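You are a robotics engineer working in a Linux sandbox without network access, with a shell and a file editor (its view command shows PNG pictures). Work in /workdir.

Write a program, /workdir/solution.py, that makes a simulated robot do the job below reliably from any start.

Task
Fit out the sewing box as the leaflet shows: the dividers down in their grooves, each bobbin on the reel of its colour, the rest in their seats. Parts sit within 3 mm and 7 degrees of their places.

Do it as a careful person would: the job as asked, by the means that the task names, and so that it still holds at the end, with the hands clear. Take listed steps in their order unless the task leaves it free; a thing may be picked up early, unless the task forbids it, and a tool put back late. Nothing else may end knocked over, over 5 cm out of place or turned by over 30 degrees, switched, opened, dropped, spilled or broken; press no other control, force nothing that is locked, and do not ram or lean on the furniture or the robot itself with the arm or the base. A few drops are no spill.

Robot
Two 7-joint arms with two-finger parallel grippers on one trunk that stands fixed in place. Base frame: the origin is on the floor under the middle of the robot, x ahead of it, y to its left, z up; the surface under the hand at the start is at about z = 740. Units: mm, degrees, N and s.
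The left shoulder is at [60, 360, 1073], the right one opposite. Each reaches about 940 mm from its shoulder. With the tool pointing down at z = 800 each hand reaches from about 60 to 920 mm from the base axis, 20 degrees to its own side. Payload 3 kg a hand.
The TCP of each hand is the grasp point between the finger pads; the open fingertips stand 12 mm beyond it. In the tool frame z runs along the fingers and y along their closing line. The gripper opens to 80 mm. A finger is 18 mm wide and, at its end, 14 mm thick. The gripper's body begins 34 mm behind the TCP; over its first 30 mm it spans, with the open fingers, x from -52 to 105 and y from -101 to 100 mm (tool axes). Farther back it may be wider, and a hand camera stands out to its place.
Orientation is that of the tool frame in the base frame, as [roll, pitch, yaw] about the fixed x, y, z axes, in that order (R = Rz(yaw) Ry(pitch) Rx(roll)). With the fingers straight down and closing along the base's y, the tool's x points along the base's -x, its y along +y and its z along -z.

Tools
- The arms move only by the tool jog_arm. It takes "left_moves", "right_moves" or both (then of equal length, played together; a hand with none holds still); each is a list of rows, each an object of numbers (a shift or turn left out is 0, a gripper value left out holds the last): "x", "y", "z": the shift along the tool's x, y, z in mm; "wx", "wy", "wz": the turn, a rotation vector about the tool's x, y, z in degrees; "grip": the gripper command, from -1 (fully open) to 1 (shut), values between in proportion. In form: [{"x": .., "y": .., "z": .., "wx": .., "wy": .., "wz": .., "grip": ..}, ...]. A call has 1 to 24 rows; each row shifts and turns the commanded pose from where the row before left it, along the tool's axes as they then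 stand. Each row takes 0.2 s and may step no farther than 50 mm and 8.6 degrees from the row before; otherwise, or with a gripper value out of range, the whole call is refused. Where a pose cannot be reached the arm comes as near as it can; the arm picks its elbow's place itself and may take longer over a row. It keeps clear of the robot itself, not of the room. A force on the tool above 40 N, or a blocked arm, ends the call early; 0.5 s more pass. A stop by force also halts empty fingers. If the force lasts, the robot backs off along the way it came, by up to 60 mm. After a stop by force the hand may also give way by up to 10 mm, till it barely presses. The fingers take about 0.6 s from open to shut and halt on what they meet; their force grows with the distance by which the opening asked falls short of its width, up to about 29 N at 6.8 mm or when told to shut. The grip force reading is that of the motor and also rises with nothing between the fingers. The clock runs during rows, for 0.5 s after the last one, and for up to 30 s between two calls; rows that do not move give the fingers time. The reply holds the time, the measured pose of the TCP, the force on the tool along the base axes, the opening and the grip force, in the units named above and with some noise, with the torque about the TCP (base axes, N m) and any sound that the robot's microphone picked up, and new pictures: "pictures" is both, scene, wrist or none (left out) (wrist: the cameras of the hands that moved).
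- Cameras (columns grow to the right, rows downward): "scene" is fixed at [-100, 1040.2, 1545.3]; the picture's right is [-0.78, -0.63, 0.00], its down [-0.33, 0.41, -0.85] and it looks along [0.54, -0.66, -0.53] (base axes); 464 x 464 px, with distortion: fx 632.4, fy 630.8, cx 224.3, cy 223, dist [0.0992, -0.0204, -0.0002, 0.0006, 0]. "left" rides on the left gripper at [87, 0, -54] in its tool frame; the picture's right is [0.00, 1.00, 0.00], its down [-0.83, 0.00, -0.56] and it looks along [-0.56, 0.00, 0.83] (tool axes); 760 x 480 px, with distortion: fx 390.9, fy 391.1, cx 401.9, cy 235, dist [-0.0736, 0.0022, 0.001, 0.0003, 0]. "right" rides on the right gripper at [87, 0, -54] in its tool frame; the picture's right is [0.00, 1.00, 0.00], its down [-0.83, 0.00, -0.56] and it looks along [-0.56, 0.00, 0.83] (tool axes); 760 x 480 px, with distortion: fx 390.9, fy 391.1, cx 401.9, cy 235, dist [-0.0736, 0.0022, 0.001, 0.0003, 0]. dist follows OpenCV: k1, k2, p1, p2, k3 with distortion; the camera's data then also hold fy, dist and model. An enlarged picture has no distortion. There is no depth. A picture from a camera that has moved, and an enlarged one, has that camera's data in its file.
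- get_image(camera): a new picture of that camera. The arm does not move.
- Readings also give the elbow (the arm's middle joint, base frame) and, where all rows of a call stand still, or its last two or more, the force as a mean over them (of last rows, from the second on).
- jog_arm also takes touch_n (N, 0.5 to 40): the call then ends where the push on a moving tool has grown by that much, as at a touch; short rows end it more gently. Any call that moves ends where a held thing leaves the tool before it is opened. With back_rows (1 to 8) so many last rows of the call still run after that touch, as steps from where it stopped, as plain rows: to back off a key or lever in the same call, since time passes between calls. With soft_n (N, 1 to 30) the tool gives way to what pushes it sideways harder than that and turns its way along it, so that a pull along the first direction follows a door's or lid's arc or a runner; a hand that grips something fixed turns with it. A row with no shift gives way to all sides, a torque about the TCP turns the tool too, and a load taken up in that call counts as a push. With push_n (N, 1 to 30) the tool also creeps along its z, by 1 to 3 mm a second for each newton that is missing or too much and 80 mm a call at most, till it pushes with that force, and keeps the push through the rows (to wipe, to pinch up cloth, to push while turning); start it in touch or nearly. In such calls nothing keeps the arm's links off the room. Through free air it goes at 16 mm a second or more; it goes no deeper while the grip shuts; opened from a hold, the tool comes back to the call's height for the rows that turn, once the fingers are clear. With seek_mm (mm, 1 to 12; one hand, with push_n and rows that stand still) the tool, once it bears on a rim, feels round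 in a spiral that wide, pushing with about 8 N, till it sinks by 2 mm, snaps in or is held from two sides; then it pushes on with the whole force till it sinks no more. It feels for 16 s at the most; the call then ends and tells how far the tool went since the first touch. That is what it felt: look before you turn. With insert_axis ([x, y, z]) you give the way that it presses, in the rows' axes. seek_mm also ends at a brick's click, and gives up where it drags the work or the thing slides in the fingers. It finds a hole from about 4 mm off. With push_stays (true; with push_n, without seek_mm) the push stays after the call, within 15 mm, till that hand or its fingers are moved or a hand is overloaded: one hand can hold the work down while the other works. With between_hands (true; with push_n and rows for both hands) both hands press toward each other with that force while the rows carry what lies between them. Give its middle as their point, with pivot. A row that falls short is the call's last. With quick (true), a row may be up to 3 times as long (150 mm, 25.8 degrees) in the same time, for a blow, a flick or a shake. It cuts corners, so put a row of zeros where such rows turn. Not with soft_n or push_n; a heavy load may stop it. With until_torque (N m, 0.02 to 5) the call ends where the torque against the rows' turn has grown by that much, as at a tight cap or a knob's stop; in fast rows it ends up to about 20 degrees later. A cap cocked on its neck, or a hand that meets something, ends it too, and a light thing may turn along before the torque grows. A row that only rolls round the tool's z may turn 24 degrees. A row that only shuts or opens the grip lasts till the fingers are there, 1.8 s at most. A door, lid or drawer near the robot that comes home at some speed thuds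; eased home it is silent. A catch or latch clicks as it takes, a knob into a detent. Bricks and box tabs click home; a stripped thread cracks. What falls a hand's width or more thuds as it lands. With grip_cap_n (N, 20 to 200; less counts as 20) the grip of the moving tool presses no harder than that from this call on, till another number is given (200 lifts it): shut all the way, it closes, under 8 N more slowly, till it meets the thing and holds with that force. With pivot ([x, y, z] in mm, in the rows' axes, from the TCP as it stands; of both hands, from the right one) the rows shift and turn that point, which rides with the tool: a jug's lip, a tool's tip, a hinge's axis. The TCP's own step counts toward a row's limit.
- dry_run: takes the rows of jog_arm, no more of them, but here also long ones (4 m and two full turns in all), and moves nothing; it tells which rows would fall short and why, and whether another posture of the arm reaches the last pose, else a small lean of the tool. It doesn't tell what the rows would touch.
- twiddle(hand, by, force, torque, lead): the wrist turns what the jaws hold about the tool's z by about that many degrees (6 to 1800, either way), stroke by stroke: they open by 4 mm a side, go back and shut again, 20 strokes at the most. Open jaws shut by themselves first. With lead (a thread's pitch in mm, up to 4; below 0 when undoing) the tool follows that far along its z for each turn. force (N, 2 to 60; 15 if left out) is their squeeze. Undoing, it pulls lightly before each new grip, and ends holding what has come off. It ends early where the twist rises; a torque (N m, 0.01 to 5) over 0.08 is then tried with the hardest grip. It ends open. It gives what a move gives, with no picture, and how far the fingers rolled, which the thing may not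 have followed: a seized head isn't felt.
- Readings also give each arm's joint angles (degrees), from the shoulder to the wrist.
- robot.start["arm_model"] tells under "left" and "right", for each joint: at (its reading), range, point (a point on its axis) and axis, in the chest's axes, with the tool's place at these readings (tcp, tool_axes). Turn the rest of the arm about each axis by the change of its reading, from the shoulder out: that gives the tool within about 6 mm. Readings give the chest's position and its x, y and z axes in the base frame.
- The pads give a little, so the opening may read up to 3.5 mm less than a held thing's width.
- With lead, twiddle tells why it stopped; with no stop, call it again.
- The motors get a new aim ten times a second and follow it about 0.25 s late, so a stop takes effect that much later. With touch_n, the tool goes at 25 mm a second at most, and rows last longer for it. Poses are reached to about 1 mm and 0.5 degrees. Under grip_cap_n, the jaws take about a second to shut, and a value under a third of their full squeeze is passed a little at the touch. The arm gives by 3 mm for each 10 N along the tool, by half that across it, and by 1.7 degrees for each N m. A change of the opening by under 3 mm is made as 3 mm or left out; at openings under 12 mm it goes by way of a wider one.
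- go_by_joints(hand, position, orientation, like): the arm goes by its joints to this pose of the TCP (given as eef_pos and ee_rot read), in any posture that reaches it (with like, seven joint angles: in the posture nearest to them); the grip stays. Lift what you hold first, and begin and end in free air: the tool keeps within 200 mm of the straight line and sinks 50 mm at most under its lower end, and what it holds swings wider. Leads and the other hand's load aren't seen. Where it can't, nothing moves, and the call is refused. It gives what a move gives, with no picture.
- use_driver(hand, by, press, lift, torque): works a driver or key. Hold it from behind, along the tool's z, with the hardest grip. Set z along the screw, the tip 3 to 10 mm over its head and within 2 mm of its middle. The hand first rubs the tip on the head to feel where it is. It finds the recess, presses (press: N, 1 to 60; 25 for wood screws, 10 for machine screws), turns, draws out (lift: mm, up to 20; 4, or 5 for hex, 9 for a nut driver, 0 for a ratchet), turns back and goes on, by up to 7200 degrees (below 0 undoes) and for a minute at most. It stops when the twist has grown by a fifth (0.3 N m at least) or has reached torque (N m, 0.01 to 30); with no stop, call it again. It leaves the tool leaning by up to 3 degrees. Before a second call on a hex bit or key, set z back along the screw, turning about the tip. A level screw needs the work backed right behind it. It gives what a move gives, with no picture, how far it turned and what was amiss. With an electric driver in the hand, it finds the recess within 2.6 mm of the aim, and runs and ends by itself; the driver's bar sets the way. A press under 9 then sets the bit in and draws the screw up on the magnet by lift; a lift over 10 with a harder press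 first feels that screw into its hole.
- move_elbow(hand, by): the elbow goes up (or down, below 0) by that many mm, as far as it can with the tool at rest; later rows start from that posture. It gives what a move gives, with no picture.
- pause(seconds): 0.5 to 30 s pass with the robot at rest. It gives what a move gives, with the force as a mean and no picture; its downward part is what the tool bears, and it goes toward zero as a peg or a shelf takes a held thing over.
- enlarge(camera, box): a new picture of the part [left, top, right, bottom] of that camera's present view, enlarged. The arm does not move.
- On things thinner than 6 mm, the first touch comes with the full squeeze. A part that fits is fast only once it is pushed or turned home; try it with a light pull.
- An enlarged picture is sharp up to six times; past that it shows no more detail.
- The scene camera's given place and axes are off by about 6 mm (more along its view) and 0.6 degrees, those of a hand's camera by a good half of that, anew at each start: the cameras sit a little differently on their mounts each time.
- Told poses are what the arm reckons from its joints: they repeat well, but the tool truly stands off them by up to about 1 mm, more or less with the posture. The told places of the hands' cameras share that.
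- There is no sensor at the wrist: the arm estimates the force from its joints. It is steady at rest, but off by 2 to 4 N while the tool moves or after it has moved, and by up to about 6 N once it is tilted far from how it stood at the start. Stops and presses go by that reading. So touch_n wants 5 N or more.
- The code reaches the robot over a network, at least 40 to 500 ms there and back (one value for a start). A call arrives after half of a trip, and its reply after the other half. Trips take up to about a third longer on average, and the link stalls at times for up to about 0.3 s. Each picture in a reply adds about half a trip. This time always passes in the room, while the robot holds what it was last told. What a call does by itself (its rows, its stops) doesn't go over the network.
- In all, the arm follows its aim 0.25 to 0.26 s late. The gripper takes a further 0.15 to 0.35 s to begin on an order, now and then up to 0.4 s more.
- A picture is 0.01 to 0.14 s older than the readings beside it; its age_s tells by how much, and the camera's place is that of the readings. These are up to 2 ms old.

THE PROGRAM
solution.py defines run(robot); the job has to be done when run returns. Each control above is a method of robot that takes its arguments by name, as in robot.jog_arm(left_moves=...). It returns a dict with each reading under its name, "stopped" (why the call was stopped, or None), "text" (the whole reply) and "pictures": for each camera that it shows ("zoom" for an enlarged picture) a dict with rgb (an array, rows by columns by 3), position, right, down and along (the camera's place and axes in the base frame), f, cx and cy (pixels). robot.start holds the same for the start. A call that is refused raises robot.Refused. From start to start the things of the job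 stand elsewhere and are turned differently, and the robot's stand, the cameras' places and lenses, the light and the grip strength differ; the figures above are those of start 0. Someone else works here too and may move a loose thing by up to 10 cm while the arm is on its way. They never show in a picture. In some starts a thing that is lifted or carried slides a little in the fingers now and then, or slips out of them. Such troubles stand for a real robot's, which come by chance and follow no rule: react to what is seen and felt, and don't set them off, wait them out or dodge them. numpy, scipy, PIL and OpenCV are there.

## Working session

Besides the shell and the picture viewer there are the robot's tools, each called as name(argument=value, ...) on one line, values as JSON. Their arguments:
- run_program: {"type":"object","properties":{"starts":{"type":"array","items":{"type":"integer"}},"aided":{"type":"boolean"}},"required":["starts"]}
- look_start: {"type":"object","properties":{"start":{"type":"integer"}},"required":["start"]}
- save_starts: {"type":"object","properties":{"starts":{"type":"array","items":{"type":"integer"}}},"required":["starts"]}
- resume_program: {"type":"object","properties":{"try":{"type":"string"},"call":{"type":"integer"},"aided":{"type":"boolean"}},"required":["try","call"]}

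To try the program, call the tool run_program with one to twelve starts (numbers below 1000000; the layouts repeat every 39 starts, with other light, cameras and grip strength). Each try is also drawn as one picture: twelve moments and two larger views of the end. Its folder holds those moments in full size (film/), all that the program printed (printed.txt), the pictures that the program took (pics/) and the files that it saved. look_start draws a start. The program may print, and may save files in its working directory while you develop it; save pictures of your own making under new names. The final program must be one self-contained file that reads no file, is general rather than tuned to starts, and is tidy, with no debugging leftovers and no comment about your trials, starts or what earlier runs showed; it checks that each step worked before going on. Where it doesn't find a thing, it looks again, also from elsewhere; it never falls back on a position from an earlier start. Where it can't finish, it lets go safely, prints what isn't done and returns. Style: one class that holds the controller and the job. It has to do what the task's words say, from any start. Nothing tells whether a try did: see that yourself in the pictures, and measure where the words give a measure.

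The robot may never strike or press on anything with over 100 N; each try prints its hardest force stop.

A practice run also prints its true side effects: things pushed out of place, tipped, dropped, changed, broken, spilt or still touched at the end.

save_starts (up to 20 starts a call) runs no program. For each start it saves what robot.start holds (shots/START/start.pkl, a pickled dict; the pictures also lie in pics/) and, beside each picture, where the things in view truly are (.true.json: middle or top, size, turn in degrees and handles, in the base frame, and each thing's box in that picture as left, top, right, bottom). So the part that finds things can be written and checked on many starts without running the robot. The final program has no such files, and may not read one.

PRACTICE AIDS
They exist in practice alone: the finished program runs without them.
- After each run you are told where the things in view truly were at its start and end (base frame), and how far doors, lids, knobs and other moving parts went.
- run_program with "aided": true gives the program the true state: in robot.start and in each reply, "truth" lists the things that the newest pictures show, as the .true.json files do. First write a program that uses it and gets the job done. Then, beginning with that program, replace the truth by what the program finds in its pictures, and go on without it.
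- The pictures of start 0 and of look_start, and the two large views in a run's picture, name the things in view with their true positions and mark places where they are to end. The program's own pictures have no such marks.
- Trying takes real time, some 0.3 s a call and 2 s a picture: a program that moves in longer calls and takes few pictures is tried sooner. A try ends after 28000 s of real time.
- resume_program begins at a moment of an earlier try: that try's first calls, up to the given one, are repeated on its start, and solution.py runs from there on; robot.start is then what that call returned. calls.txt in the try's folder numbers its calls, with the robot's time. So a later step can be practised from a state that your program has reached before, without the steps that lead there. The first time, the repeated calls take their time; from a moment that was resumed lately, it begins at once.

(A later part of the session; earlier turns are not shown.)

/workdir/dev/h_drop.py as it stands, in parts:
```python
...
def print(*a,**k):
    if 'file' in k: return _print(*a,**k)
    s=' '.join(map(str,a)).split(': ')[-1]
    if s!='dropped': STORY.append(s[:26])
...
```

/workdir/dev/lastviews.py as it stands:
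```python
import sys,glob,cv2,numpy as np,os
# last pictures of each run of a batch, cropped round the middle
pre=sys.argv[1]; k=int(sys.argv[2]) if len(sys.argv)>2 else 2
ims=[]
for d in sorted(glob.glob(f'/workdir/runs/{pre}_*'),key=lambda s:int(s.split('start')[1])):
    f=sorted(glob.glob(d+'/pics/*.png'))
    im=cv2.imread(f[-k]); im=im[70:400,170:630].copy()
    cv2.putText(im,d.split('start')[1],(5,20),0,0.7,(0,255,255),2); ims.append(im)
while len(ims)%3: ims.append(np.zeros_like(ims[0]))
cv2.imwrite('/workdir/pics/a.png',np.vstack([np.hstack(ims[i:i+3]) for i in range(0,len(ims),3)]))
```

View /workdir/pics/a.png

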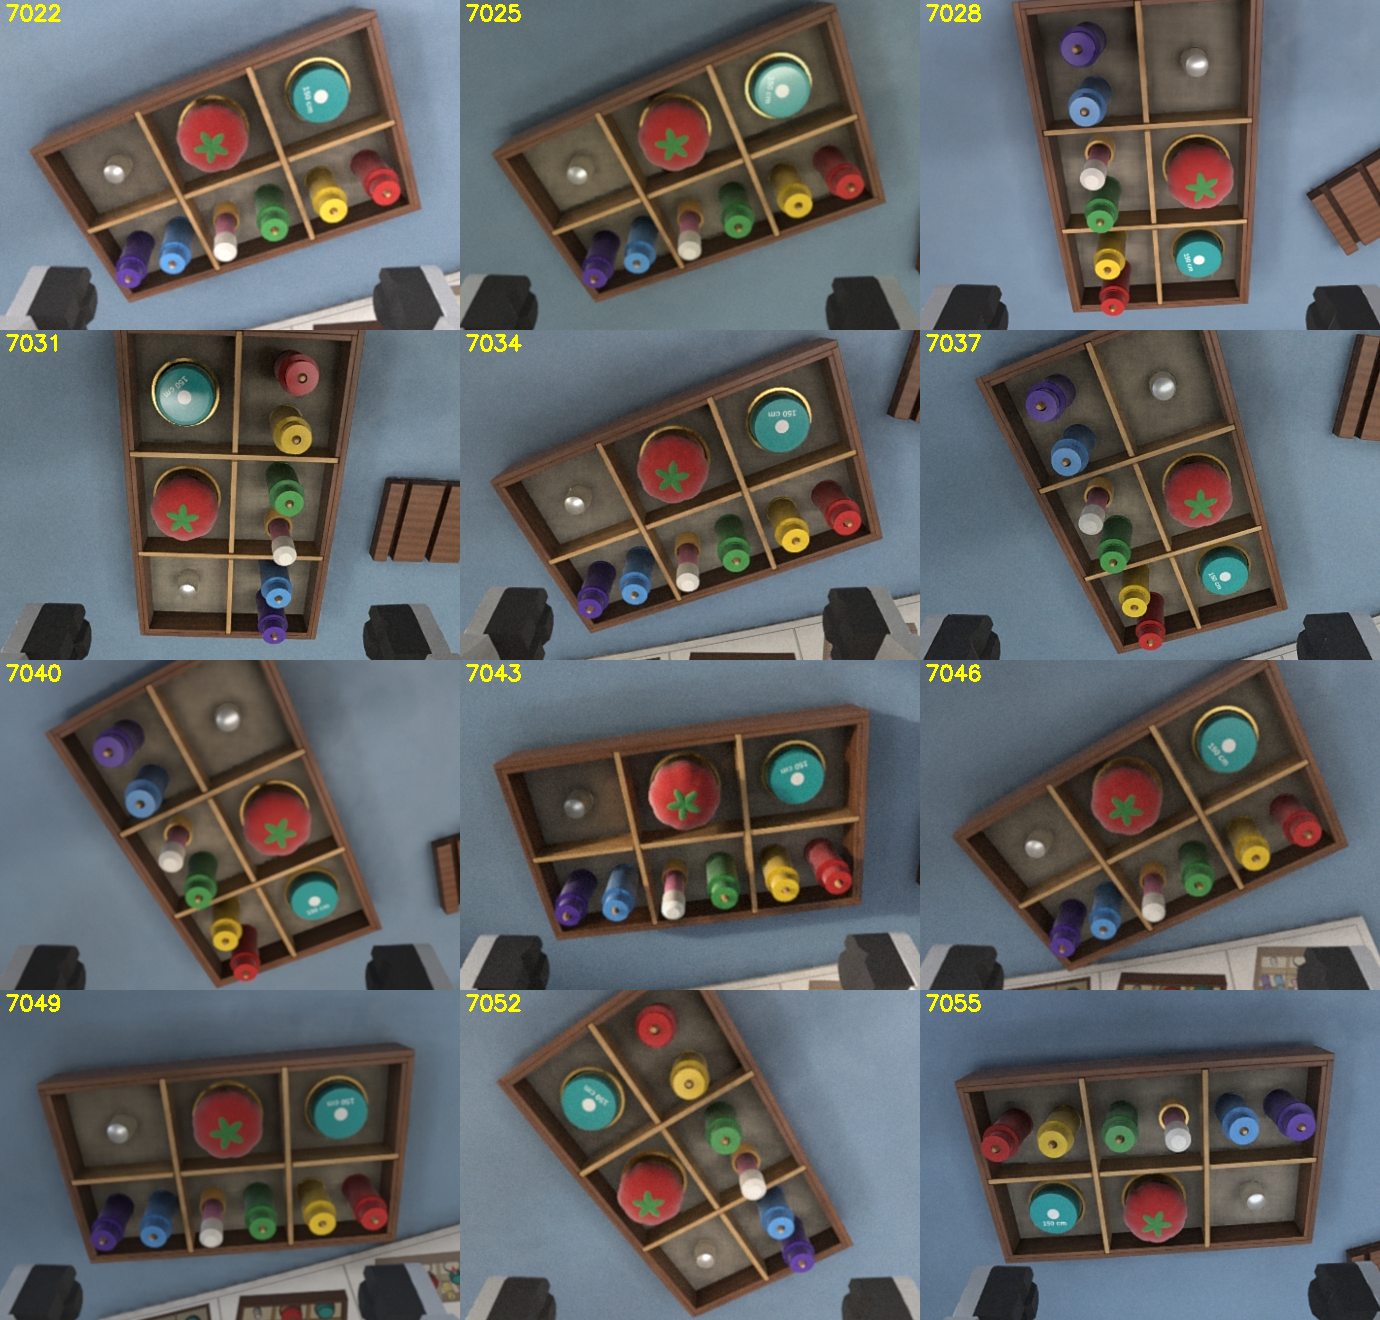

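run_program(starts=[8034,8037,8040,8043,8046,8049,8052,8055,8058,8061,8064,8067])

```text
start 8034: the program ran to its end; ended at 654 s after 241 calls; force stops 0; side effects: none; picture: runs/068_start8034/film.png
truly, at the start (base frame, mm): sewing box middle [471.0, 194.0, 774.0], turned -35.0 degrees; long divider middle [693.0, 483.0, 759.0], turned 4.0 degrees; short divider middle [695.0, 447.0, 759.0], turned 4.0 degrees; short divider middle [698.0, 411.0, 759.0], turned 4.0 degrees; red cotton reel middle [693.0, 174.0, 760.0], turned -11.0 degrees; red bobbin middle [832.0, -180.0, 746.0], turned 47.0 degrees; yellow cotton reel middle [364.0, -42.0, 760.0], turned 55.0 degrees; yellow bobbin middle [504.0, -216.0, 746.0], turned -144.0 degrees; green cotton reel middle [516.0, -66.0, 760.0], turned -149.0 degrees; green bobbin middle [788.0, 157.0, 746.0], turned -129.0 degrees; blue cotton reel middle [777.0, 215.0, 760.0], turned -106.0 degrees; blue bobbin middle [560.0, -138.0, 746.0], turned -90.0 degrees; purple cotton reel middle [678.0, -245.0, 760.0], turned -7.0 degrees; purple bobbin middle [673.0, 272.0, 746.0], turned 84.0 degrees; needle tube middle [742.0, 38.0, 772.0], turned 68.0 degrees; round tape measure middle [640.0, -155.0, 750.0], turned -127.0 degrees
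truly, at the end (base frame, mm): sewing box middle [471.0, 195.0, 774.0], turned -35.0 degrees; long divider middle [471.0, 195.0, 765.0], turned -35.0 degrees; short divider middle [508.0, 168.0, 765.0], turned 55.0 degrees; short divider middle [435.0, 220.0, 765.0], turned 55.0 degrees; red cotton reel middle [406.0, 290.0, 772.0], turned -16.0 degrees; red bobbin middle [406.0, 291.0, 798.0], turned -39.0 degrees; yellow cotton reel middle [438.0, 266.0, 772.0], turned 140.0 degrees; yellow bobbin middle [439.0, 267.0, 798.0], turned -99.0 degrees; green cotton reel middle [478.0, 239.0, 772.0], turned -60.0 degrees; green bobbin middle [477.0, 239.0, 798.0], turned -129.0 degrees; blue cotton reel middle [550.0, 189.0, 772.0], turned -111.0 degrees; blue bobbin middle [549.0, 188.0, 798.0], turned -65.0 degrees; purple cotton reel middle [584.0, 165.0, 772.0], turned -42.0 degrees; purple bobbin middle [583.0, 165.0, 798.0], turned 70.0 degrees; needle tube middle [511.0, 215.0, 784.0], turned 73.0 degrees; round tape measure middle [377.0, 215.0, 762.0], turned -52.0 degrees
The box is fitted out.

start 8037: the program ran to its end; ended at 683 s after 245 calls; force stops 0; side effects: none; picture: runs/068_start8037/film.png
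truly, at the start (base frame, mm): sewing box middle [452.0, 262.0, 774.0], turned 23.0 degrees; long divider middle [527.0, 519.0, 759.0], turned -6.0 degrees; short divider middle [523.0, 483.0, 759.0], turned -6.0 degrees; short divider middle [520.0, 447.0, 759.0], turned -6.0 degrees; red cotton reel middle [705.0, 44.0, 760.0], turned 142.0 degrees; red bobbin middle [451.0, -139.0, 746.0], turned -144.0 degrees; yellow cotton reel middle [703.0, 272.0, 760.0], turned -173.0 degrees; yellow bobbin middle [407.0, 51.0, 746.0], turned 129.0 degrees; green cotton reel middle [509.0, 46.0, 760.0], turned 49.0 degrees; green bobbin middle [500.0, -90.0, 746.0], turned -9.0 degrees; blue cotton reel middle [698.0, -111.0, 760.0], turned 144.0 degrees; blue bobbin middle [353.0, 2.0, 746.0], turned 122.0 degrees; purple cotton reel middle [613.0, 67.0, 760.0], turned -130.0 degrees; purple bobbin middle [731.0, 169.0, 746.0], turned 63.0 degrees; needle tube middle [744.0, -156.0, 772.0], turned 19.0 degrees; round tape measure middle [311.0, 81.0, 750.0], turned 153.0 degrees
truly, at the end (base frame, mm): sewing box middle [452.0, 262.0, 774.0], turned 23.0 degrees; long divider middle [452.0, 262.0, 765.0], turned 23.0 degrees; short divider middle [410.0, 245.0, 765.0], turned -67.0 degrees; short divider middle [493.0, 280.0, 765.0], turned -67.0 degrees; red cotton reel middle [335.0, 257.0, 772.0], turned 172.0 degrees; red bobbin middle [337.0, 257.0, 798.0], turned -119.0 degrees; yellow cotton reel middle [374.0, 272.0, 772.0], turned -153.0 degrees; yellow bobbin middle [374.0, 272.0, 798.0], turned 150.0 degrees; green cotton reel middle [418.0, 291.0, 772.0], turned 102.0 degrees; green bobbin middle [417.0, 292.0, 798.0], turned 21.0 degrees; blue cotton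 reel middle [500.0, 326.0, 772.0], turned -21.0 degrees; blue bobbin middle [499.0, 325.0, 798.0], turned 167.0 degrees; purple cotton reel middle [537.0, 341.0, 772.0], turned -95.0 degrees; purple bobbin middle [536.0, 341.0, 798.0], turned 77.0 degrees; needle tube middle [455.0, 307.0, 784.0], turned 64.0 degrees; round tape measure middle [385.0, 193.0, 762.0], turned -87.0 degrees
green reel: it is not where it was
The box is fitted out.

start 8040: the program ran to its end; ended at 725 s after 268 calls; force stops 0; side effects: none; picture: runs/068_start8040/film.png
truly, at the start (base frame, mm): sewing box middle [683.0, 180.0, 774.0], turned -177.0 degrees; long divider middle [623.0, 438.0, 759.0], turned -23.0 degrees; short divider middle [609.0, 405.0, 759.0], turned -23.0 degrees; short divider middle [595.0, 372.0, 759.0], turned -23.0 degrees; red cotton reel middle [473.0, 110.0, 760.0], turned 59.0 degrees; red bobbin middle [808.0, -196.0, 746.0], turned -179.0 degrees; yellow cotton reel middle [863.0, 122.0, 760.0], turned -122.0 degrees; yellow bobbin middle [592.0, -83.0, 746.0], turned 50.0 degrees; green cotton reel middle [812.0, -279.0, 760.0], turned -161.0 degrees; green bobbin middle [642.0, -70.0, 746.0], turned 116.0 degrees; blue cotton reel middle [906.0, -163.0, 760.0], turned -55.0 degrees; blue bobbin middle [793.0, -72.0, 746.0], turned 167.0 degrees; purple cotton reel middle [491.0, -249.0, 760.0], turned -130.0 degrees; purple bobbin middle [737.0, -6.0, 746.0], turned 127.0 degrees; needle tube middle [736.0, -236.0, 772.0], turned 39.0 degrees; round tape measure middle [454.0, -183.0, 750.0], turned -111.0 degrees
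truly, at the end (base frame, mm): sewing box middle [683.0, 180.0, 774.0], turned -177.0 degrees; long divider middle [683.0, 180.0, 765.0], turned 3.0 degrees; short divider middle [728.0, 183.0, 765.0], turned -87.0 degrees; short divider middle [638.0, 178.0, 765.0], turned -87.0 degrees; red cotton reel middle [795.0, 146.0, 772.0], turned 68.0 degrees; red bobbin middle [794.0, 146.0, 798.0], turned -160.0 degrees; yellow cotton reel middle [754.0, 143.0, 772.0], turned 73.0 degrees; yellow bobbin middle [754.0, 143.0, 798.0], turned 70.0 degrees; green cotton reel middle [705.0, 142.0, 772.0], turned 74.0 degrees; green bobbin middle [706.0, 141.0, 798.0], turned 136.0 degrees; blue cotton reel middle [617.0, 135.0, 772.0], turned 86.0 degrees; blue bobbin middle [617.0, 136.0, 798.0], turned 87.0 degrees; purple cotton reel middle [576.0, 133.0, 772.0], turned -124.0 degrees; purple bobbin middle [577.0, 134.0, 798.0], turned 117.0 degrees; needle tube middle [665.0, 138.0, 784.0], turned 64.0 degrees; round tape measure middle [768.0, 224.0, 762.0], turned 179.0 degrees
red bobbin: it is not where it was
The box is fitted out.

start 8043: the program ran to its end; ended at 830 s after 281 calls; force stops 0; side effects: none; picture: runs/068_start8043/film.png
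truly, at the start (base frame, mm): sewing box middle [674.0, 134.0, 774.0], turned -91.0 degrees; long divider middle [722.0, 437.0, 759.0], turned -30.0 degrees; short divider middle [704.0, 406.0, 759.0], turned -30.0 degrees; short divider middle [686.0, 375.0, 759.0], turned -30.0 degrees; red cotton reel middle [864.0, -223.0, 760.0], turned 93.0 degrees; red bobbin middle [495.0, 120.0, 746.0], turned -142.0 degrees; yellow cotton reel middle [744.0, -114.0, 760.0], turned 111.0 degrees; yellow bobbin middle [448.0, 70.0, 746.0], turned -130.0 degrees; green cotton reel middle [819.0, -94.0, 760.0], turned 13.0 degrees; green bobbin middle [507.0, 22.0, 746.0], turned 93.0 degrees; blue cotton reel middle [585.0, -43.0, 760.0], turned 152.0 degrees; blue bobbin middle [747.0, -341.0, 746.0], turned -169.0 degrees; purple cotton reel middle [831.0, 141.0, 760.0], turned 96.0 degrees; purple bobbin middle [710.0, -238.0, 746.0], turned 101.0 degrees; needle tube middle [770.0, -196.0, 772.0], turned 152.0 degrees; round tape measure middle [678.0, -181.0, 750.0], turned -154.0 degrees
truly, at the end (base frame, mm): sewing box middle [674.0, 134.0, 774.0], turned -91.0 degrees; long divider middle [674.0, 134.0, 765.0], turned -91.0 degrees; short divider middle [675.0, 179.0, 765.0], turned -1.0 degrees; short divider middle [673.0, 89.0, 765.0], turned -1.0 degrees; red cotton reel middle [717.0, 242.0, 772.0], turned 63.0 degrees; red bobbin middle [717.0, 243.0, 798.0], turned -122.0 degrees; yellow cotton reel middle [716.0, 200.0, 772.0], turned 71.0 degrees; yellow bobbin middle [716.0, 201.0, 798.0], turned -100.0 degrees; green cotton reel middle [715.0, 152.0, 772.0], turned -22.0 degrees; green bobbin middle [714.0, 153.0, 798.0], turned 119.0 degrees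; blue cotton reel middle [713.0, 66.0, 772.0], turned -163.0 degrees; blue bobbin middle [713.0, 65.0, 798.0], turned -134.0 degrees; purple cotton reel middle [712.0, 24.0, 772.0], turned 176.0 degrees; purple bobbin middle [712.0, 24.0, 798.0], turned 131.0 degrees; needle tube middle [713.0, 113.0, 784.0], turned 3.0 degrees; round tape measure middle [637.0, 224.0, 762.0], turned 47.0 degrees
The box is fitted out.

start 8046: the program ran to its end; ended at 755 s after 255 calls; force stops 0; side effects: none; picture: runs/068_start8046/film.png
truly, at the start (base frame, mm): sewing box middle [492.0, 216.0, 774.0], turned 176.0 degrees; long divider middle [564.0, 448.0, 759.0], turned 2.0 degrees; short divider middle [566.0, 412.0, 759.0], turned 2.0 degrees; short divider middle [567.0, 376.0, 759.0], turned 2.0 degrees; red cotton reel middle [819.0, -112.0, 760.0], turned -143.0 degrees; red bobbin middle [608.0, -318.0, 746.0], turned 120.0 degrees; yellow cotton reel middle [527.0, -131.0, 760.0], turned -175.0 degrees; yellow bobbin middle [887.0, -142.0, 746.0], turned 148.0 degrees; green cotton reel middle [600.0, -145.0, 760.0], turned -109.0 degrees; green bobbin middle [709.0, 198.0, 746.0], turned -100.0 degrees; blue cotton reel middle [660.0, -165.0, 760.0], turned -143.0 degrees; blue bobbin middle [718.0, -21.0, 746.0], turned 109.0 degrees; purple cotton reel middle [470.0, -36.0, 760.0], turned 115.0 degrees; purple bobbin middle [654.0, -226.0, 746.0], turned -159.0 degrees; needle tube middle [613.0, 66.0, 772.0], turned 149.0 degrees; round tape measure middle [411.0, -193.0, 750.0], turned -80.0 degrees
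truly, at the end (base frame, mm): sewing box middle [491.0, 215.0, 774.0], turned 176.0 degrees; long divider middle [491.0, 215.0, 765.0], turned -4.0 degrees; short divider middle [446.0, 219.0, 765.0], turned -94.0 degrees; short divider middle [536.0, 212.0, 765.0], turned -94.0 degrees; red cotton reel middle [597.0, 167.0, 772.0], turned 36.0 degrees; red bobbin middle [597.0, 167.0, 798.0], turned 160.0 degrees; yellow cotton reel middle [556.0, 171.0, 772.0], turned 170.0 degrees; yellow bobbin middle [556.0, 170.0, 798.0], turned -26.0 degrees; green cotton reel middle [508.0, 175.0, 772.0], turned -124.0 degrees; green bobbin middle [509.0, 174.0, 798.0], turned -110.0 degrees; blue cotton reel middle [421.0, 181.0, 772.0], turned -148.0 degrees; blue bobbin middle [420.0, 180.0, 798.0], turned 170.0 degrees; purple cotton reel middle [380.0, 184.0, 772.0], turned 90.0 degrees; purple bobbin middle [380.0, 184.0, 798.0], turned -114.0 degrees; needle tube middle [468.0, 177.0, 784.0], turned 149.0 degrees; round tape measure middle [583.0, 247.0, 762.0], turned -160.0 degrees
yellow bobbin: the fingers did not get hold of it
The box is fitted out.

start 8049: the program ran to its end; ended at 644 s after 237 calls; force stops 0; side effects: none; picture: runs/068_start8049/film.png
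truly, at the start (base frame, mm): sewing box middle [507.0, 246.0, 774.0], turned -111.0 degrees; long divider middle [705.0, 493.0, 759.0], turned 23.0 degrees; short divider middle [720.0, 460.0, 759.0], turned 23.0 degrees; short divider middle [734.0, 427.0, 759.0], turned 23.0 degrees; red cotton reel middle [558.0, -81.0, 760.0], turned -173.0 degrees; red bobbin middle [721.0, 315.0, 746.0], turned -12.0 degrees; yellow cotton reel middle [713.0, -30.0, 760.0], turned -110.0 degrees; yellow bobbin middle [659.0, -148.0, 746.0], turned 99.0 degrees; green cotton reel middle [552.0, -222.0, 760.0], turned -111.0 degrees; green bobbin middle [522.0, -19.0, 746.0], turned 121.0 degrees; blue cotton reel middle [500.0, 45.0, 760.0], turned 61.0 degrees; blue bobbin middle [764.0, 250.0, 746.0], turned -97.0 degrees; purple cotton reel middle [732.0, -221.0, 760.0], turned -56.0 degrees; purple bobbin middle [688.0, 109.0, 746.0], turned 97.0 degrees; needle tube middle [743.0, 38.0, 772.0], turned 143.0 degrees; round tape measure middle [652.0, 7.0, 750.0], turned -81.0 degrees
truly, at the end (base frame, mm): sewing box middle [507.0, 246.0, 774.0], turned -111.0 degrees; long divider middle [507.0, 246.0, 765.0], turned 69.0 degrees; short divider middle [523.0, 288.0, 765.0], turned -20.0 degrees; short divider middle [491.0, 204.0, 765.0], turned -20.0 degrees; red cotton reel middle [583.0, 334.0, 772.0], turned -78.0 degrees; red bobbin middle [583.0, 335.0, 798.0], turned -12.0 degrees; yellow cotton reel middle [569.0, 296.0, 772.0], turned -25.0 degrees; yellow bobbin middle [569.0, 296.0, 798.0], turned -11.0 degrees; green cotton reel middle [551.0, 252.0, 772.0], turned -76.0 degrees; green bobbin middle [552.0, 252.0, 798.0], turned 131.0 degrees;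 blue cotton reel middle [521.0, 168.0, 772.0], turned 6.0 degrees; blue bobbin middle [521.0, 168.0, 798.0], turned -107.0 degrees; purple cotton reel middle [507.0, 131.0, 772.0], turned -11.0 degrees; purple bobbin middle [506.0, 130.0, 798.0], turned 92.0 degrees; needle tube middle [538.0, 213.0, 784.0], turned -177.0 degrees; round tape measure middle [502.0, 342.0, 762.0], turned -111.0 degrees
The box is fitted out.

start 8052: the program ran to its end; ended at 661 s after 243 calls; force stops 0; side effects: none; picture: runs/068_start8052/film.png
truly, at the start (base frame, mm): sewing box middle [636.0, 234.0, 774.0], turned -85.0 degrees; long divider middle [659.0, 502.0, 759.0], turned 19.0 degrees; short divider middle [671.0, 468.0, 759.0], turned 19.0 degrees; short divider middle [683.0, 434.0, 759.0], turned 19.0 degrees; red cotton reel middle [445.0, -23.0, 760.0], turned -161.0 degrees; red bobbin middle [809.0, 33.0, 746.0], turned -112.0 degrees; yellow cotton reel middle [789.0, -61.0, 760.0], turned -19.0 degrees; yellow bobbin middle [773.0, 227.0, 746.0], turned 14.0 degrees; green cotton reel middle [756.0, 46.0, 760.0], turned -17.0 degrees; green bobbin middle [481.0, 94.0, 746.0], turned -125.0 degrees; blue cotton reel middle [661.0, 26.0, 760.0], turned 134.0 degrees; blue bobbin middle [498.0, 158.0, 746.0], turned -18.0 degrees; purple cotton reel middle [617.0, -175.0, 760.0], turned -106.0 degrees; purple bobbin middle [792.0, 278.0, 746.0], turned 151.0 degrees; needle tube middle [529.0, -33.0, 772.0], turned -124.0 degrees; round tape measure middle [647.0, -60.0, 750.0], turned 13.0 degrees
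truly, at the end (base frame, mm): sewing box middle [636.0, 234.0, 774.0], turned -85.0 degrees; long divider middle [636.0, 234.0, 765.0], turned -85.0 degrees; short divider middle [640.0, 189.0, 765.0], turned 5.0 degrees; short divider middle [632.0, 279.0, 765.0], turned -175.0 degrees; red cotton reel middle [667.0, 346.0, 772.0], turned 174.0 degrees; red bobbin middle [667.0, 346.0, 798.0], turned 58.0 degrees; yellow cotton reel middle [671.0, 304.0, 772.0], turned -59.0 degrees; yellow bobbin middle [670.0, 305.0, 798.0], turned 4.0 degrees; green cotton reel middle [674.0, 257.0, 772.0], turned -58.0 degrees; green bobbin middle [674.0, 257.0, 798.0], turned -101.0 degrees; blue cotton reel middle [682.0, 169.0, 772.0], turned 98.0 degrees; blue bobbin middle [681.0, 169.0, 798.0], turned -8.0 degrees; purple cotton reel middle [685.0, 129.0, 772.0], turned -46.0 degrees; purple bobbin middle [684.0, 129.0, 798.0], turned 167.0 degrees; needle tube middle [678.0, 216.0, 784.0], turned -124.0 degrees; round tape measure middle [591.0, 318.0, 762.0], turned 13.0 degrees
The box is fitted out.

start 8055: the program ran to its end; ended at 705 s after 246 calls; force stops 0; side effects: none; picture: runs/068_start8055/film.png
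truly, at the start (base frame, mm): sewing box middle [616.0, 159.0, 774.0], turned 91.0 degrees; long divider middle [632.0, 445.0, 759.0], turned 10.0 degrees; short divider middle [638.0, 410.0, 759.0], turned 10.0 degrees; short divider middle [645.0, 375.0, 759.0], turned 10.0 degrees; red cotton reel middle [680.0, -44.0, 760.0], turned -170.0 degrees; red bobbin middle [580.0, -140.0, 746.0], turned 170.0 degrees; yellow cotton reel middle [772.0, -175.0, 760.0], turned 101.0 degrees; yellow bobbin middle [760.0, -122.0, 746.0], turned 34.0 degrees; green cotton reel middle [800.0, -256.0, 760.0], turned -14.0 degrees; green bobbin middle [733.0, -11.0, 746.0], turned 123.0 degrees; blue cotton reel middle [648.0, -93.0, 760.0], turned 98.0 degrees; blue bobbin middle [507.0, -44.0, 746.0], turned 20.0 degrees; purple cotton reel middle [673.0, -188.0, 760.0], turned -104.0 degrees; purple bobbin middle [445.0, -94.0, 746.0], turned -126.0 degrees; needle tube middle [454.0, -276.0, 772.0], turned 62.0 degrees; round tape measure middle [632.0, -288.0, 750.0], turned -124.0 degrees
truly, at the end (base frame, mm): sewing box middle [614.0, 158.0, 774.0], turned 91.0 degrees; long divider middle [614.0, 158.0, 765.0], turned -89.0 degrees; short divider middle [615.0, 113.0, 765.0], turned -179.0 degrees; short divider middle [614.0, 203.0, 765.0], turned -179.0 degrees; red cotton reel middle [575.0, 49.0, 772.0], turned -125.0 degrees; red bobbin middle [576.0, 49.0, 798.0], turned -179.0 degrees; yellow cotton reel middle [575.0, 90.0, 772.0], turned 167.0 degrees; yellow bobbin middle [575.0, 90.0, 798.0], turned 54.0 degrees; green cotton reel middle [574.0, 138.0, 772.0], turned 46.0 degrees; green bobbin middle [575.0, 138.0, 798.0], turned 149.0 degrees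; blue cotton reel middle [574.0, 226.0, 772.0], turned 153.0 degrees; blue bobbin middle [573.0, 226.0, 798.0], turned 40.0 degrees; purple cotton reel middle [572.0, 266.0, 772.0], turned 131.0 degrees; purple bobbin middle [573.0, 267.0, 798.0], turned -87.0 degrees; needle tube middle [573.0, 178.0, 784.0], turned 97.0 degrees; round tape measure middle [654.0, 72.0, 762.0], turned 7.0 degrees
The box is fitted out.

start 8058: the program ran to its end; ended at 726 s after 252 calls; force stops 0; side effects: none; picture: runs/068_start8058/film.png
truly, at the start (base frame, mm): sewing box middle [576.0, 136.0, 774.0], turned -89.0 degrees; long divider middle [541.0, 411.0, 759.0], turned 29.0 degrees; short divider middle [559.0, 379.0, 759.0], turned 29.0 degrees; short divider middle [576.0, 348.0, 759.0], turned 29.0 degrees; red cotton reel middle [622.0, -197.0, 760.0], turned 175.0 degrees; red bobbin middle [694.0, -78.0, 746.0], turned -99.0 degrees; yellow cotton reel middle [874.0, -162.0, 760.0], turned 128.0 degrees; yellow bobbin middle [551.0, -274.0, 746.0], turned -34.0 degrees; green cotton reel middle [402.0, 15.0, 760.0], turned 169.0 degrees; green bobbin middle [762.0, 133.0, 746.0], turned 66.0 degrees; blue cotton reel middle [726.0, 189.0, 760.0], turned 32.0 degrees; blue bobbin middle [421.0, -135.0, 746.0], turned -51.0 degrees; purple cotton reel middle [617.0, -272.0, 760.0], turned 166.0 degrees; purple bobbin middle [780.0, -241.0, 746.0], turned -134.0 degrees; needle tube middle [753.0, 26.0, 772.0], turned 71.0 degrees; round tape measure middle [686.0, -167.0, 750.0], turned 86.0 degrees
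truly, at the end (base frame, mm): sewing box middle [577.0, 136.0, 774.0], turned -89.0 degrees; long divider middle [576.0, 136.0, 765.0], turned -89.0 degrees; short divider middle [577.0, 91.0, 765.0], turned 1.0 degrees; short divider middle [576.0, 181.0, 765.0], turned 1.0 degrees; red cotton reel middle [615.0, 245.0, 772.0], turned 35.0 degrees; red bobbin middle [616.0, 245.0, 798.0], turned -70.0 degrees; yellow cotton reel middle [617.0, 204.0, 772.0], turned -27.0 degrees; yellow bobbin middle [615.0, 204.0, 798.0], turned 1.0 degrees; green cotton reel middle [616.0, 156.0, 772.0], turned 149.0 degrees; green bobbin middle [617.0, 156.0, 798.0], turned 27.0 degrees; blue cotton reel middle [617.0, 69.0, 772.0], turned -13.0 degrees; blue bobbin middle [618.0, 68.0, 798.0], turned -47.0 degrees; purple cotton reel middle [619.0, 27.0, 772.0], turned -129.0 degrees; purple bobbin middle [618.0, 28.0, 798.0], turned -109.0 degrees; needle tube middle [617.0, 116.0, 784.0], turned 61.0 degrees; round tape measure middle [536.0, 223.0, 762.0], turned 27.0 degrees
The box is fitted out.

start 8061: the program ran to its end; ended at 599 s after 229 calls; force stops 0; side effects: none; picture: runs/068_start8061/film.png
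truly, at the start (base frame, mm): sewing box middle [490.0, 280.0, 774.0], turned -164.0 degrees; long divider middle [540.0, 509.0, 759.0], turned -5.0 degrees; short divider middle [537.0, 473.0, 759.0], turned -5.0 degrees; short divider middle [534.0, 437.0, 759.0], turned -5.0 degrees; red cotton reel middle [548.0, 117.0, 760.0], turned -130.0 degrees; red bobbin middle [601.0, 22.0, 746.0], turned -16.0 degrees; yellow cotton reel middle [649.0, 39.0, 760.0], turned -4.0 degrees; yellow bobbin middle [690.0, 38.0, 746.0], turned 88.0 degrees; green cotton reel middle [367.0, 106.0, 760.0], turned -29.0 degrees; green bobbin middle [433.0, -23.0, 746.0], turned 137.0 degrees; blue cotton reel middle [734.0, 286.0, 760.0], turned -31.0 degrees; blue bobbin middle [471.0, 104.0, 746.0], turned 2.0 degrees; purple cotton reel middle [719.0, 118.0, 760.0], turned 93.0 degrees; purple bobbin middle [841.0, -7.0, 746.0], turned -4.0 degrees; needle tube middle [784.0, 206.0, 772.0], turned 159.0 degrees; round tape measure middle [722.0, -55.0, 750.0], turned 82.0 degrees
truly, at the end (base frame, mm): sewing box middle [490.0, 279.0, 774.0], turned -163.0 degrees; long divider middle [490.0, 280.0, 765.0], turned 17.0 degrees; short divider middle [533.0, 293.0, 765.0], turned -73.0 degrees; short divider middle [447.0, 267.0, 765.0], turned -73.0 degrees; red cotton reel middle [607.0, 272.0, 772.0], turned -105.0 degrees; red bobbin middle [606.0, 273.0, 798.0], turned 9.0 degrees; yellow cotton reel middle [567.0, 260.0, 772.0], turned 32.0 degrees; yellow bobbin middle [567.0, 261.0, 798.0], turned 98.0 degrees; green cotton reel middle [521.0, 246.0, 772.0], turned 10.0 degrees; green bobbin middle [521.0, 247.0, 798.0], turned 142.0 degrees; blue cotton reel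 middle [437.0, 221.0, 772.0], turned -27.0 degrees; blue bobbin middle [437.0, 221.0, 798.0], turned 16.0 degrees; purple cotton reel middle [398.0, 210.0, 772.0], turned 118.0 degrees; purple bobbin middle [397.0, 209.0, 798.0], turned -119.0 degrees; needle tube middle [481.0, 235.0, 784.0], turned 154.0 degrees; round tape measure middle [563.0, 342.0, 762.0], turned 2.0 degrees
The box is fitted out.

start 8064: the program ran to its end; ended at 698 s after 250 calls; force stops 0; side effects: none; picture: runs/068_start8064/film.png
truly, at the start (base frame, mm): sewing box middle [570.0, 52.0, 774.0], turned -171.0 degrees; long divider middle [591.0, 324.0, 759.0], turned -10.0 degrees; short divider middle [585.0, 288.0, 759.0], turned -10.0 degrees; short divider middle [579.0, 253.0, 759.0], turned -10.0 degrees; red cotton reel middle [814.0, -2.0, 760.0], turned 34.0 degrees; red bobbin middle [832.0, -152.0, 746.0], turned 101.0 degrees; yellow cotton reel middle [523.0, -220.0, 760.0], turned -78.0 degrees; yellow bobbin middle [734.0, 219.0, 746.0], turned 46.0 degrees; green cotton reel middle [758.0, -91.0, 760.0], turned -155.0 degrees; green bobbin middle [670.0, -97.0, 746.0], turned 71.0 degrees; blue cotton reel middle [812.0, 169.0, 760.0], turned 51.0 degrees; blue bobbin middle [818.0, -353.0, 746.0], turned 25.0 degrees; purple cotton reel middle [584.0, -377.0, 760.0], turned -92.0 degrees; purple bobbin middle [778.0, -167.0, 746.0], turned -62.0 degrees; needle tube middle [519.0, -88.0, 772.0], turned -9.0 degrees; round tape measure middle [872.0, -263.0, 750.0], turned -5.0 degrees
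truly, at the end (base frame, mm): sewing box middle [569.0, 52.0, 774.0], turned -171.0 degrees; long divider middle [569.0, 52.0, 765.0], turned 9.0 degrees; short divider middle [614.0, 59.0, 765.0], turned -81.0 degrees; short divider middle [525.0, 44.0, 765.0], turned -81.0 degrees; red cotton reel middle [684.0, 29.0, 772.0], turned 55.0 degrees; red bobbin middle [684.0, 29.0, 798.0], turned -39.0 degrees; yellow cotton reel middle [644.0, 23.0, 772.0], turned -77.0 degrees; yellow bobbin middle [643.0, 23.0, 798.0], turned 26.0 degrees; green cotton reel middle [596.0, 15.0, 772.0], turned -145.0 degrees; green bobbin middle [596.0, 16.0, 798.0], turned 89.0 degrees; blue cotton reel middle [509.0, 2.0, 772.0], turned 56.0 degrees; blue bobbin middle [509.0, 2.0, 798.0], turned 65.0 degrees; purple cotton reel middle [468.0, -5.0, 772.0], turned -67.0 degrees; purple bobbin middle [468.0, -4.0, 798.0], turned -39.0 degrees; needle tube middle [555.0, 9.0, 784.0], turned 1.0 degrees; round tape measure middle [651.0, 105.0, 762.0], turned -25.0 degrees
red reel: it is not where it was
The box is fitted out.

start 8067: the program ran to its end; ended at 706 s after 238 calls; force stops 0; side effects: none; picture: runs/068_start8067/film.png
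truly, at the start (base frame, mm): sewing box middle [468.0, 129.0, 774.0], turned -159.0 degrees; long divider middle [651.0, 395.0, 759.0], turned 0.0 degrees; short divider middle [651.0, 359.0, 759.0], turned 0.0 degrees; short divider middle [651.0, 323.0, 759.0], turned 0.0 degrees; red cotton reel middle [758.0, -349.0, 760.0], turned -26.0 degrees; red bobbin middle [724.0, -238.0, 746.0], turned 96.0 degrees; yellow cotton reel middle [715.0, -82.0, 760.0], turned 60.0 degrees; yellow bobbin middle [612.0, -71.0, 746.0], turned -169.0 degrees; green cotton reel middle [771.0, 176.0, 760.0], turned -37.0 degrees; green bobbin middle [424.0, -306.0, 746.0], turned 150.0 degrees; blue cotton reel middle [681.0, -27.0, 760.0], turned -71.0 degrees; blue bobbin middle [484.0, -119.0, 746.0], turned 67.0 degrees; purple cotton reel middle [808.0, -172.0, 760.0], turned -10.0 degrees; purple bobbin middle [709.0, 25.0, 746.0], turned -93.0 degrees; needle tube middle [717.0, -201.0, 772.0], turned -2.0 degrees; round tape measure middle [636.0, -274.0, 750.0], turned -38.0 degrees
truly, at the end (base frame, mm): sewing box middle [468.0, 129.0, 774.0], turned -159.0 degrees; long divider middle [468.0, 129.0, 765.0], turned 21.0 degrees; short divider middle [510.0, 145.0, 765.0], turned -69.0 degrees; short divider middle [426.0, 113.0, 765.0], turned -69.0 degrees; red cotton reel middle [585.0, 131.0, 772.0], turned 9.0 degrees; red bobbin middle [585.0, 131.0, 798.0], turned -114.0 degrees; yellow cotton reel middle [546.0, 116.0, 772.0], turned 75.0 degrees; yellow bobbin middle [547.0, 117.0, 798.0], turned -154.0 degrees; green cotton reel middle [501.0, 99.0, 772.0], turned -33.0 degrees; green bobbin middle [502.0, 99.0, 798.0], turned -175.0 degrees; blue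 cotton reel middle [419.0, 68.0, 772.0], turned -66.0 degrees; blue bobbin middle [419.0, 68.0, 798.0], turned 66.0 degrees; purple cotton reel middle [380.0, 52.0, 772.0], turned 16.0 degrees; purple bobbin middle [381.0, 52.0, 798.0], turned -109.0 degrees; needle tube middle [463.0, 84.0, 784.0], turned 33.0 degrees; round tape measure middle [535.0, 196.0, 762.0], turned 97.0 degrees
green reel: it is not where it was
The box is fitted out.
```

```bash
cd /workdir; python3 dev/lastviews.py 068; md5sum solution.py runs/068_start8067/solution.py; grep -nE "open\(|pickle|truth|import os|imwrite|drill|start [0-9]" solution.py; grep -n "print(" solution.py; grep -c "^class " solution.py
```

```text
bb7529dda83794de6d374a00012eb417  solution.py
bb7529dda83794de6d374a00012eb417  runs/068_start8067/solution.py
310:    def footprint(self, frame, half):
701:        streaks *= self.inland() & ~self.footprint(self.box, np.add(BOX_OUTER, 10))
708:            streaks[self.footprint(frame, (half + 10, 10))] = 0
717:                taken = self.footprint(other.frame, (other.length / 2 + 6, 8))
773:        bare = (self.top_view(views, TABLE, ["table"]) > 0.3) | self.footprint(self.box, np.add(BOX_OUTER, 15))
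803:        near = [self.footprint(part.frame, (60, 22)) for part in self.parts
1737:                print(f"{part.name}: {trouble}")
1786:            print(trouble)
1789:        print("Not done: " + ", ".join(missing) if missing else "The box is fitted out.")
1
```

View /workdir/pics/a.png

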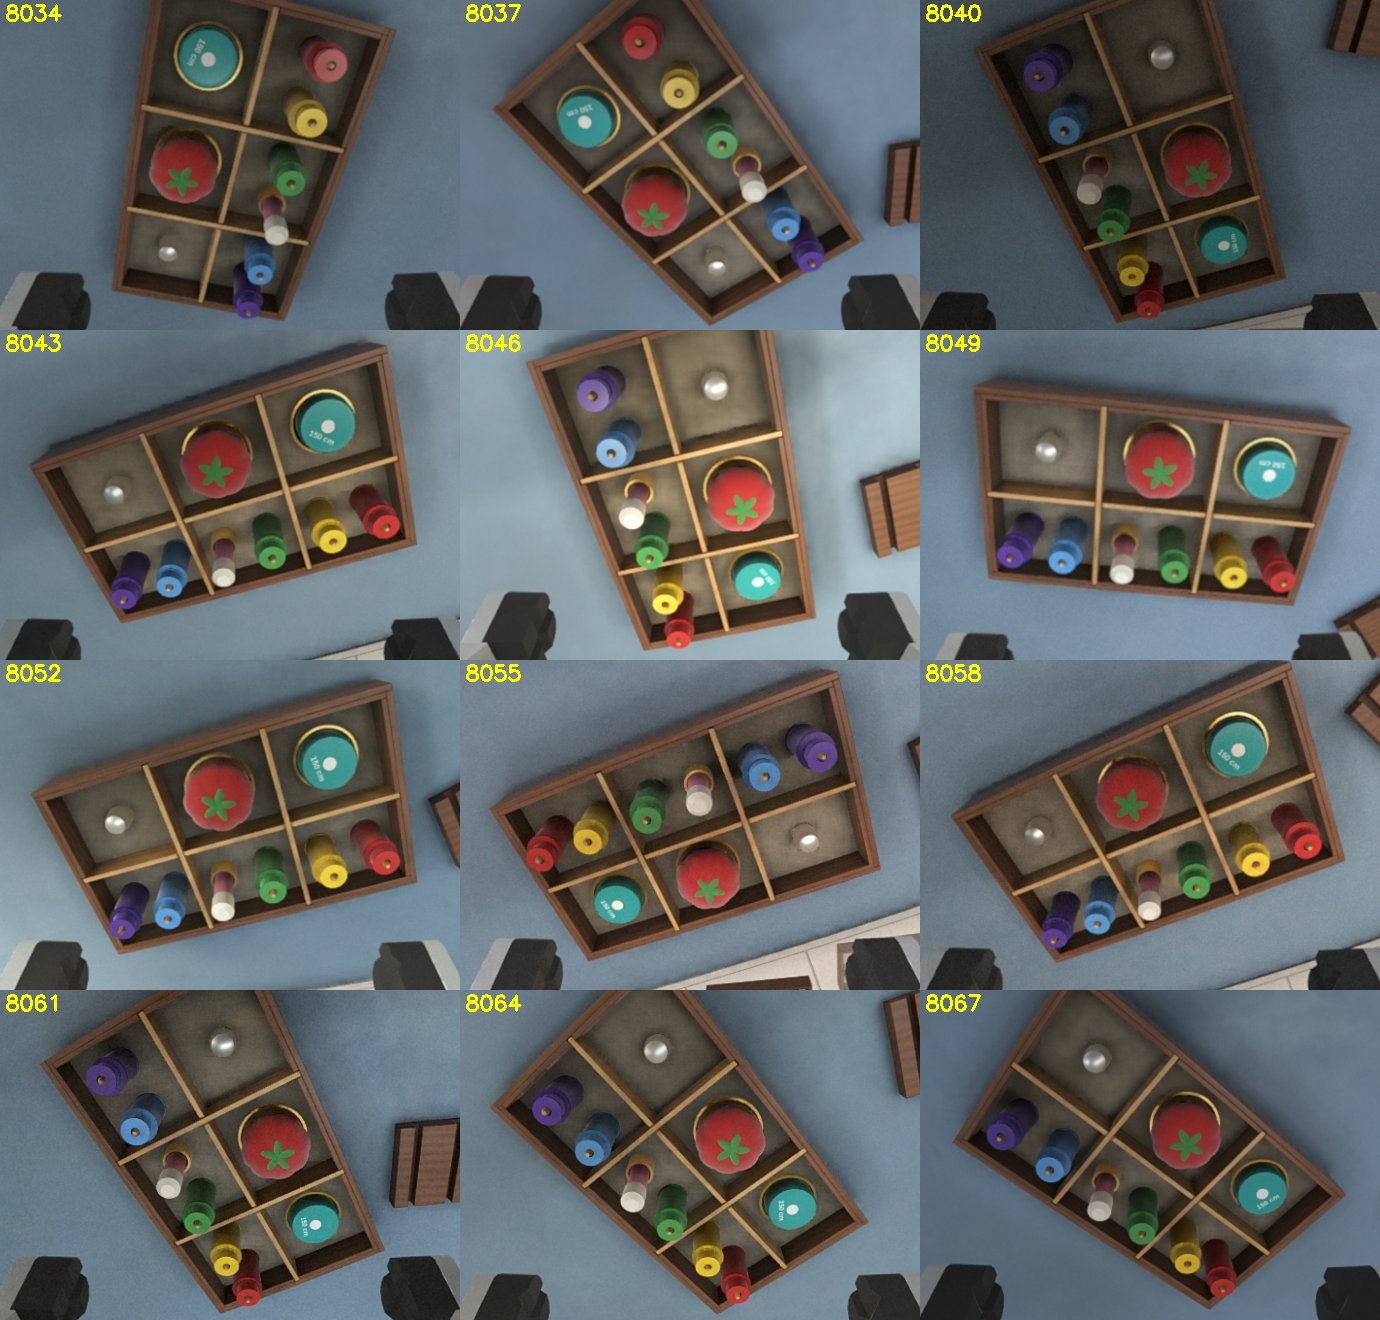

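```bash
cd /workdir; python3 - <<'EOF'
import numpy as np
# box x,y,yaw ; tube x,y ; tape x,y (true end positions)
R={6019:(598,204,-170,585,161,678,258),7022:(633,130,-90,672,109,595,217),7025:(504,205,-85,545,187,458,290),7028:(654,260,174,630,222,746,290),
7031:(522,308,-8,548,345,430,283),7034:(695,200,-82,737,185,645,281),7037:(619,121,176,596,82,710,153),7040:(500,166,-178,480,126,586,208),
7043:(597,245,-94,636,221,566,335),7046:(695,226,-72,739,218,632,298),7049:(701,126,-105,734,96,687,221),7052:(492,52,-4,515,91,402,20),
7055:(484,260,81,448,287,507,167),8034:(471,195,-35,511,215,377,215),8037:(452,262,23,455,307,385,193),8040:(683,180,-177,665,138,768,224),
8043:(674,134,-91,713,113,637,224),8046:(491,215,176,468,177,583,247),8049:(507,246,-111,538,213,502,342),8052:(636,234,-85,678,216,591,318),
8055:(614,158,91,573,178,654,72),8058:(577,136,-89,617,116,536,223),8061:(490,279,-163,481,235,563,342),8064:(569,52,-171,555,9,651,105),8067:(468,129,-159,463,84,535,196)}
E=[]
for s,(x,y,a,*p) in R.items():
    c,n=np.cos(np.radians(a)),np.sin(np.radians(a));M=np.array([[c,n],[-n,c]])
    E.append(np.r_[M@(np.array(p[:2])-(x,y))-(21,40),M@(np.array(p[2:])-(x,y))-(-88,-39)])
E=np.array(E);print('mean',E.mean(0).round(2));print('tube max',np.hypot(*E[:,:2].T).max().round(1),'tape max',np.hypot(*E[:,2:].T).max().round(1))
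EOF
python3 dev/lastviews.py 065
```

```text
mean [-0.29 -0.05  0.02  0.62]
tube max 1.5 tape max 1.8
```

View /workdir/runs/065_start6019/film.png

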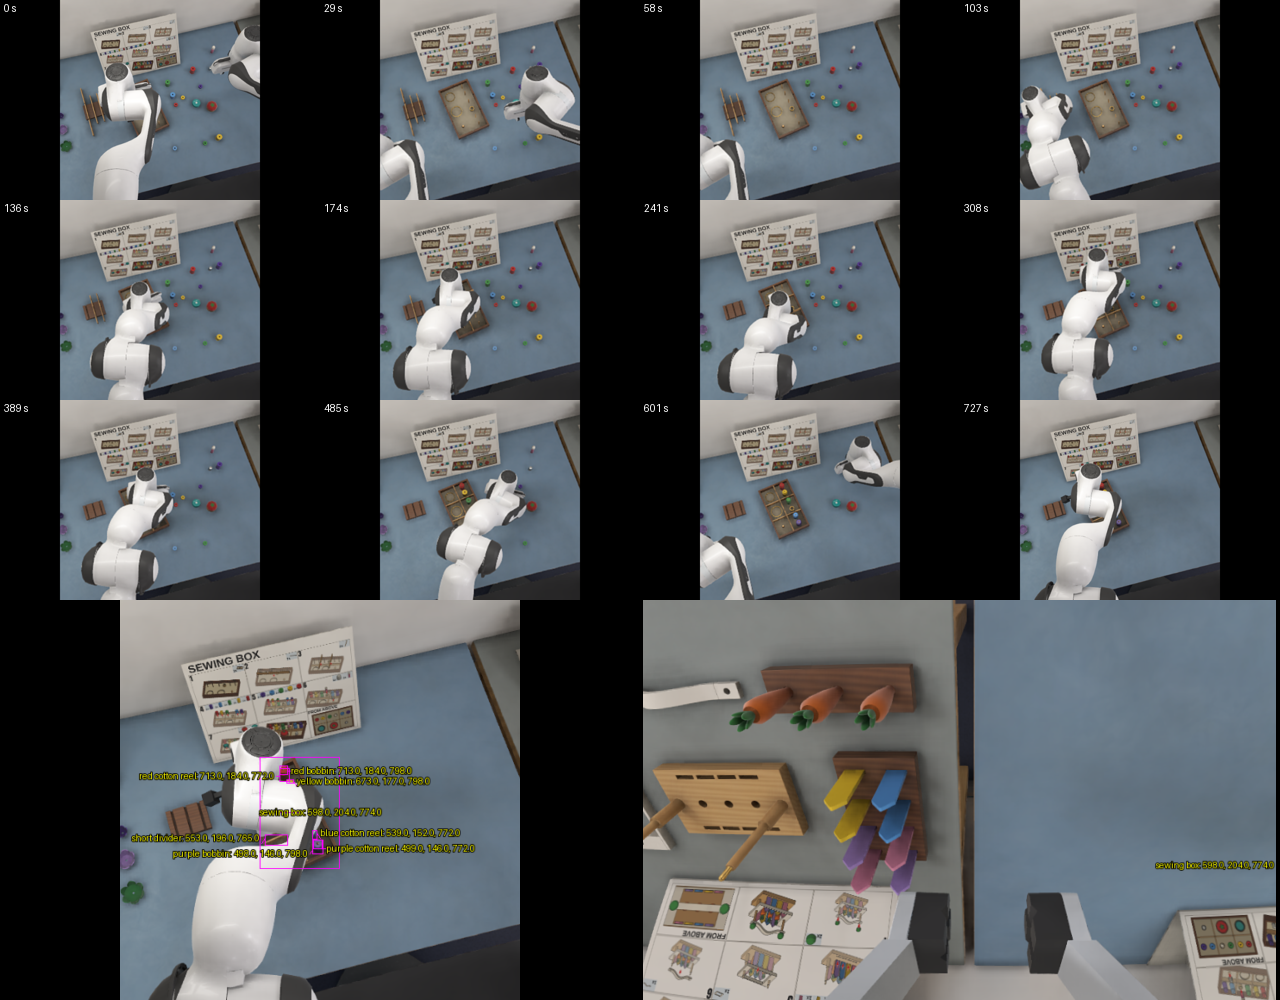

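View /workdir/pics/a.png

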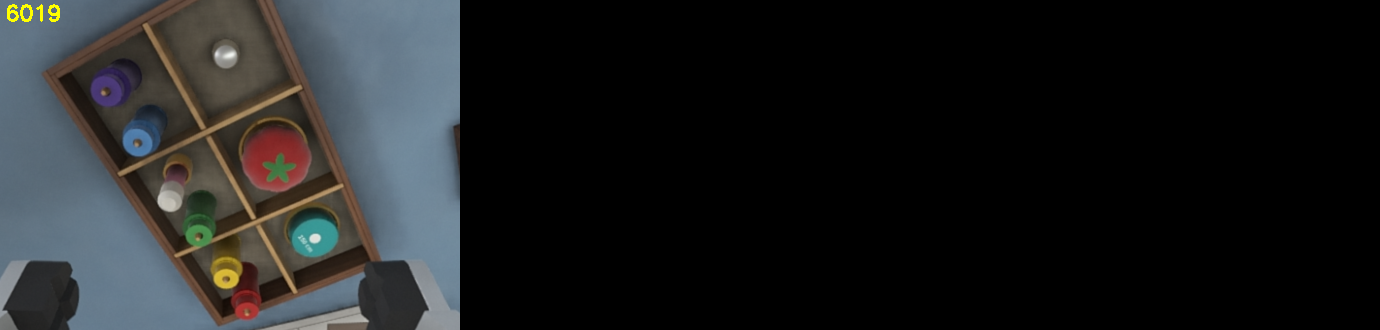

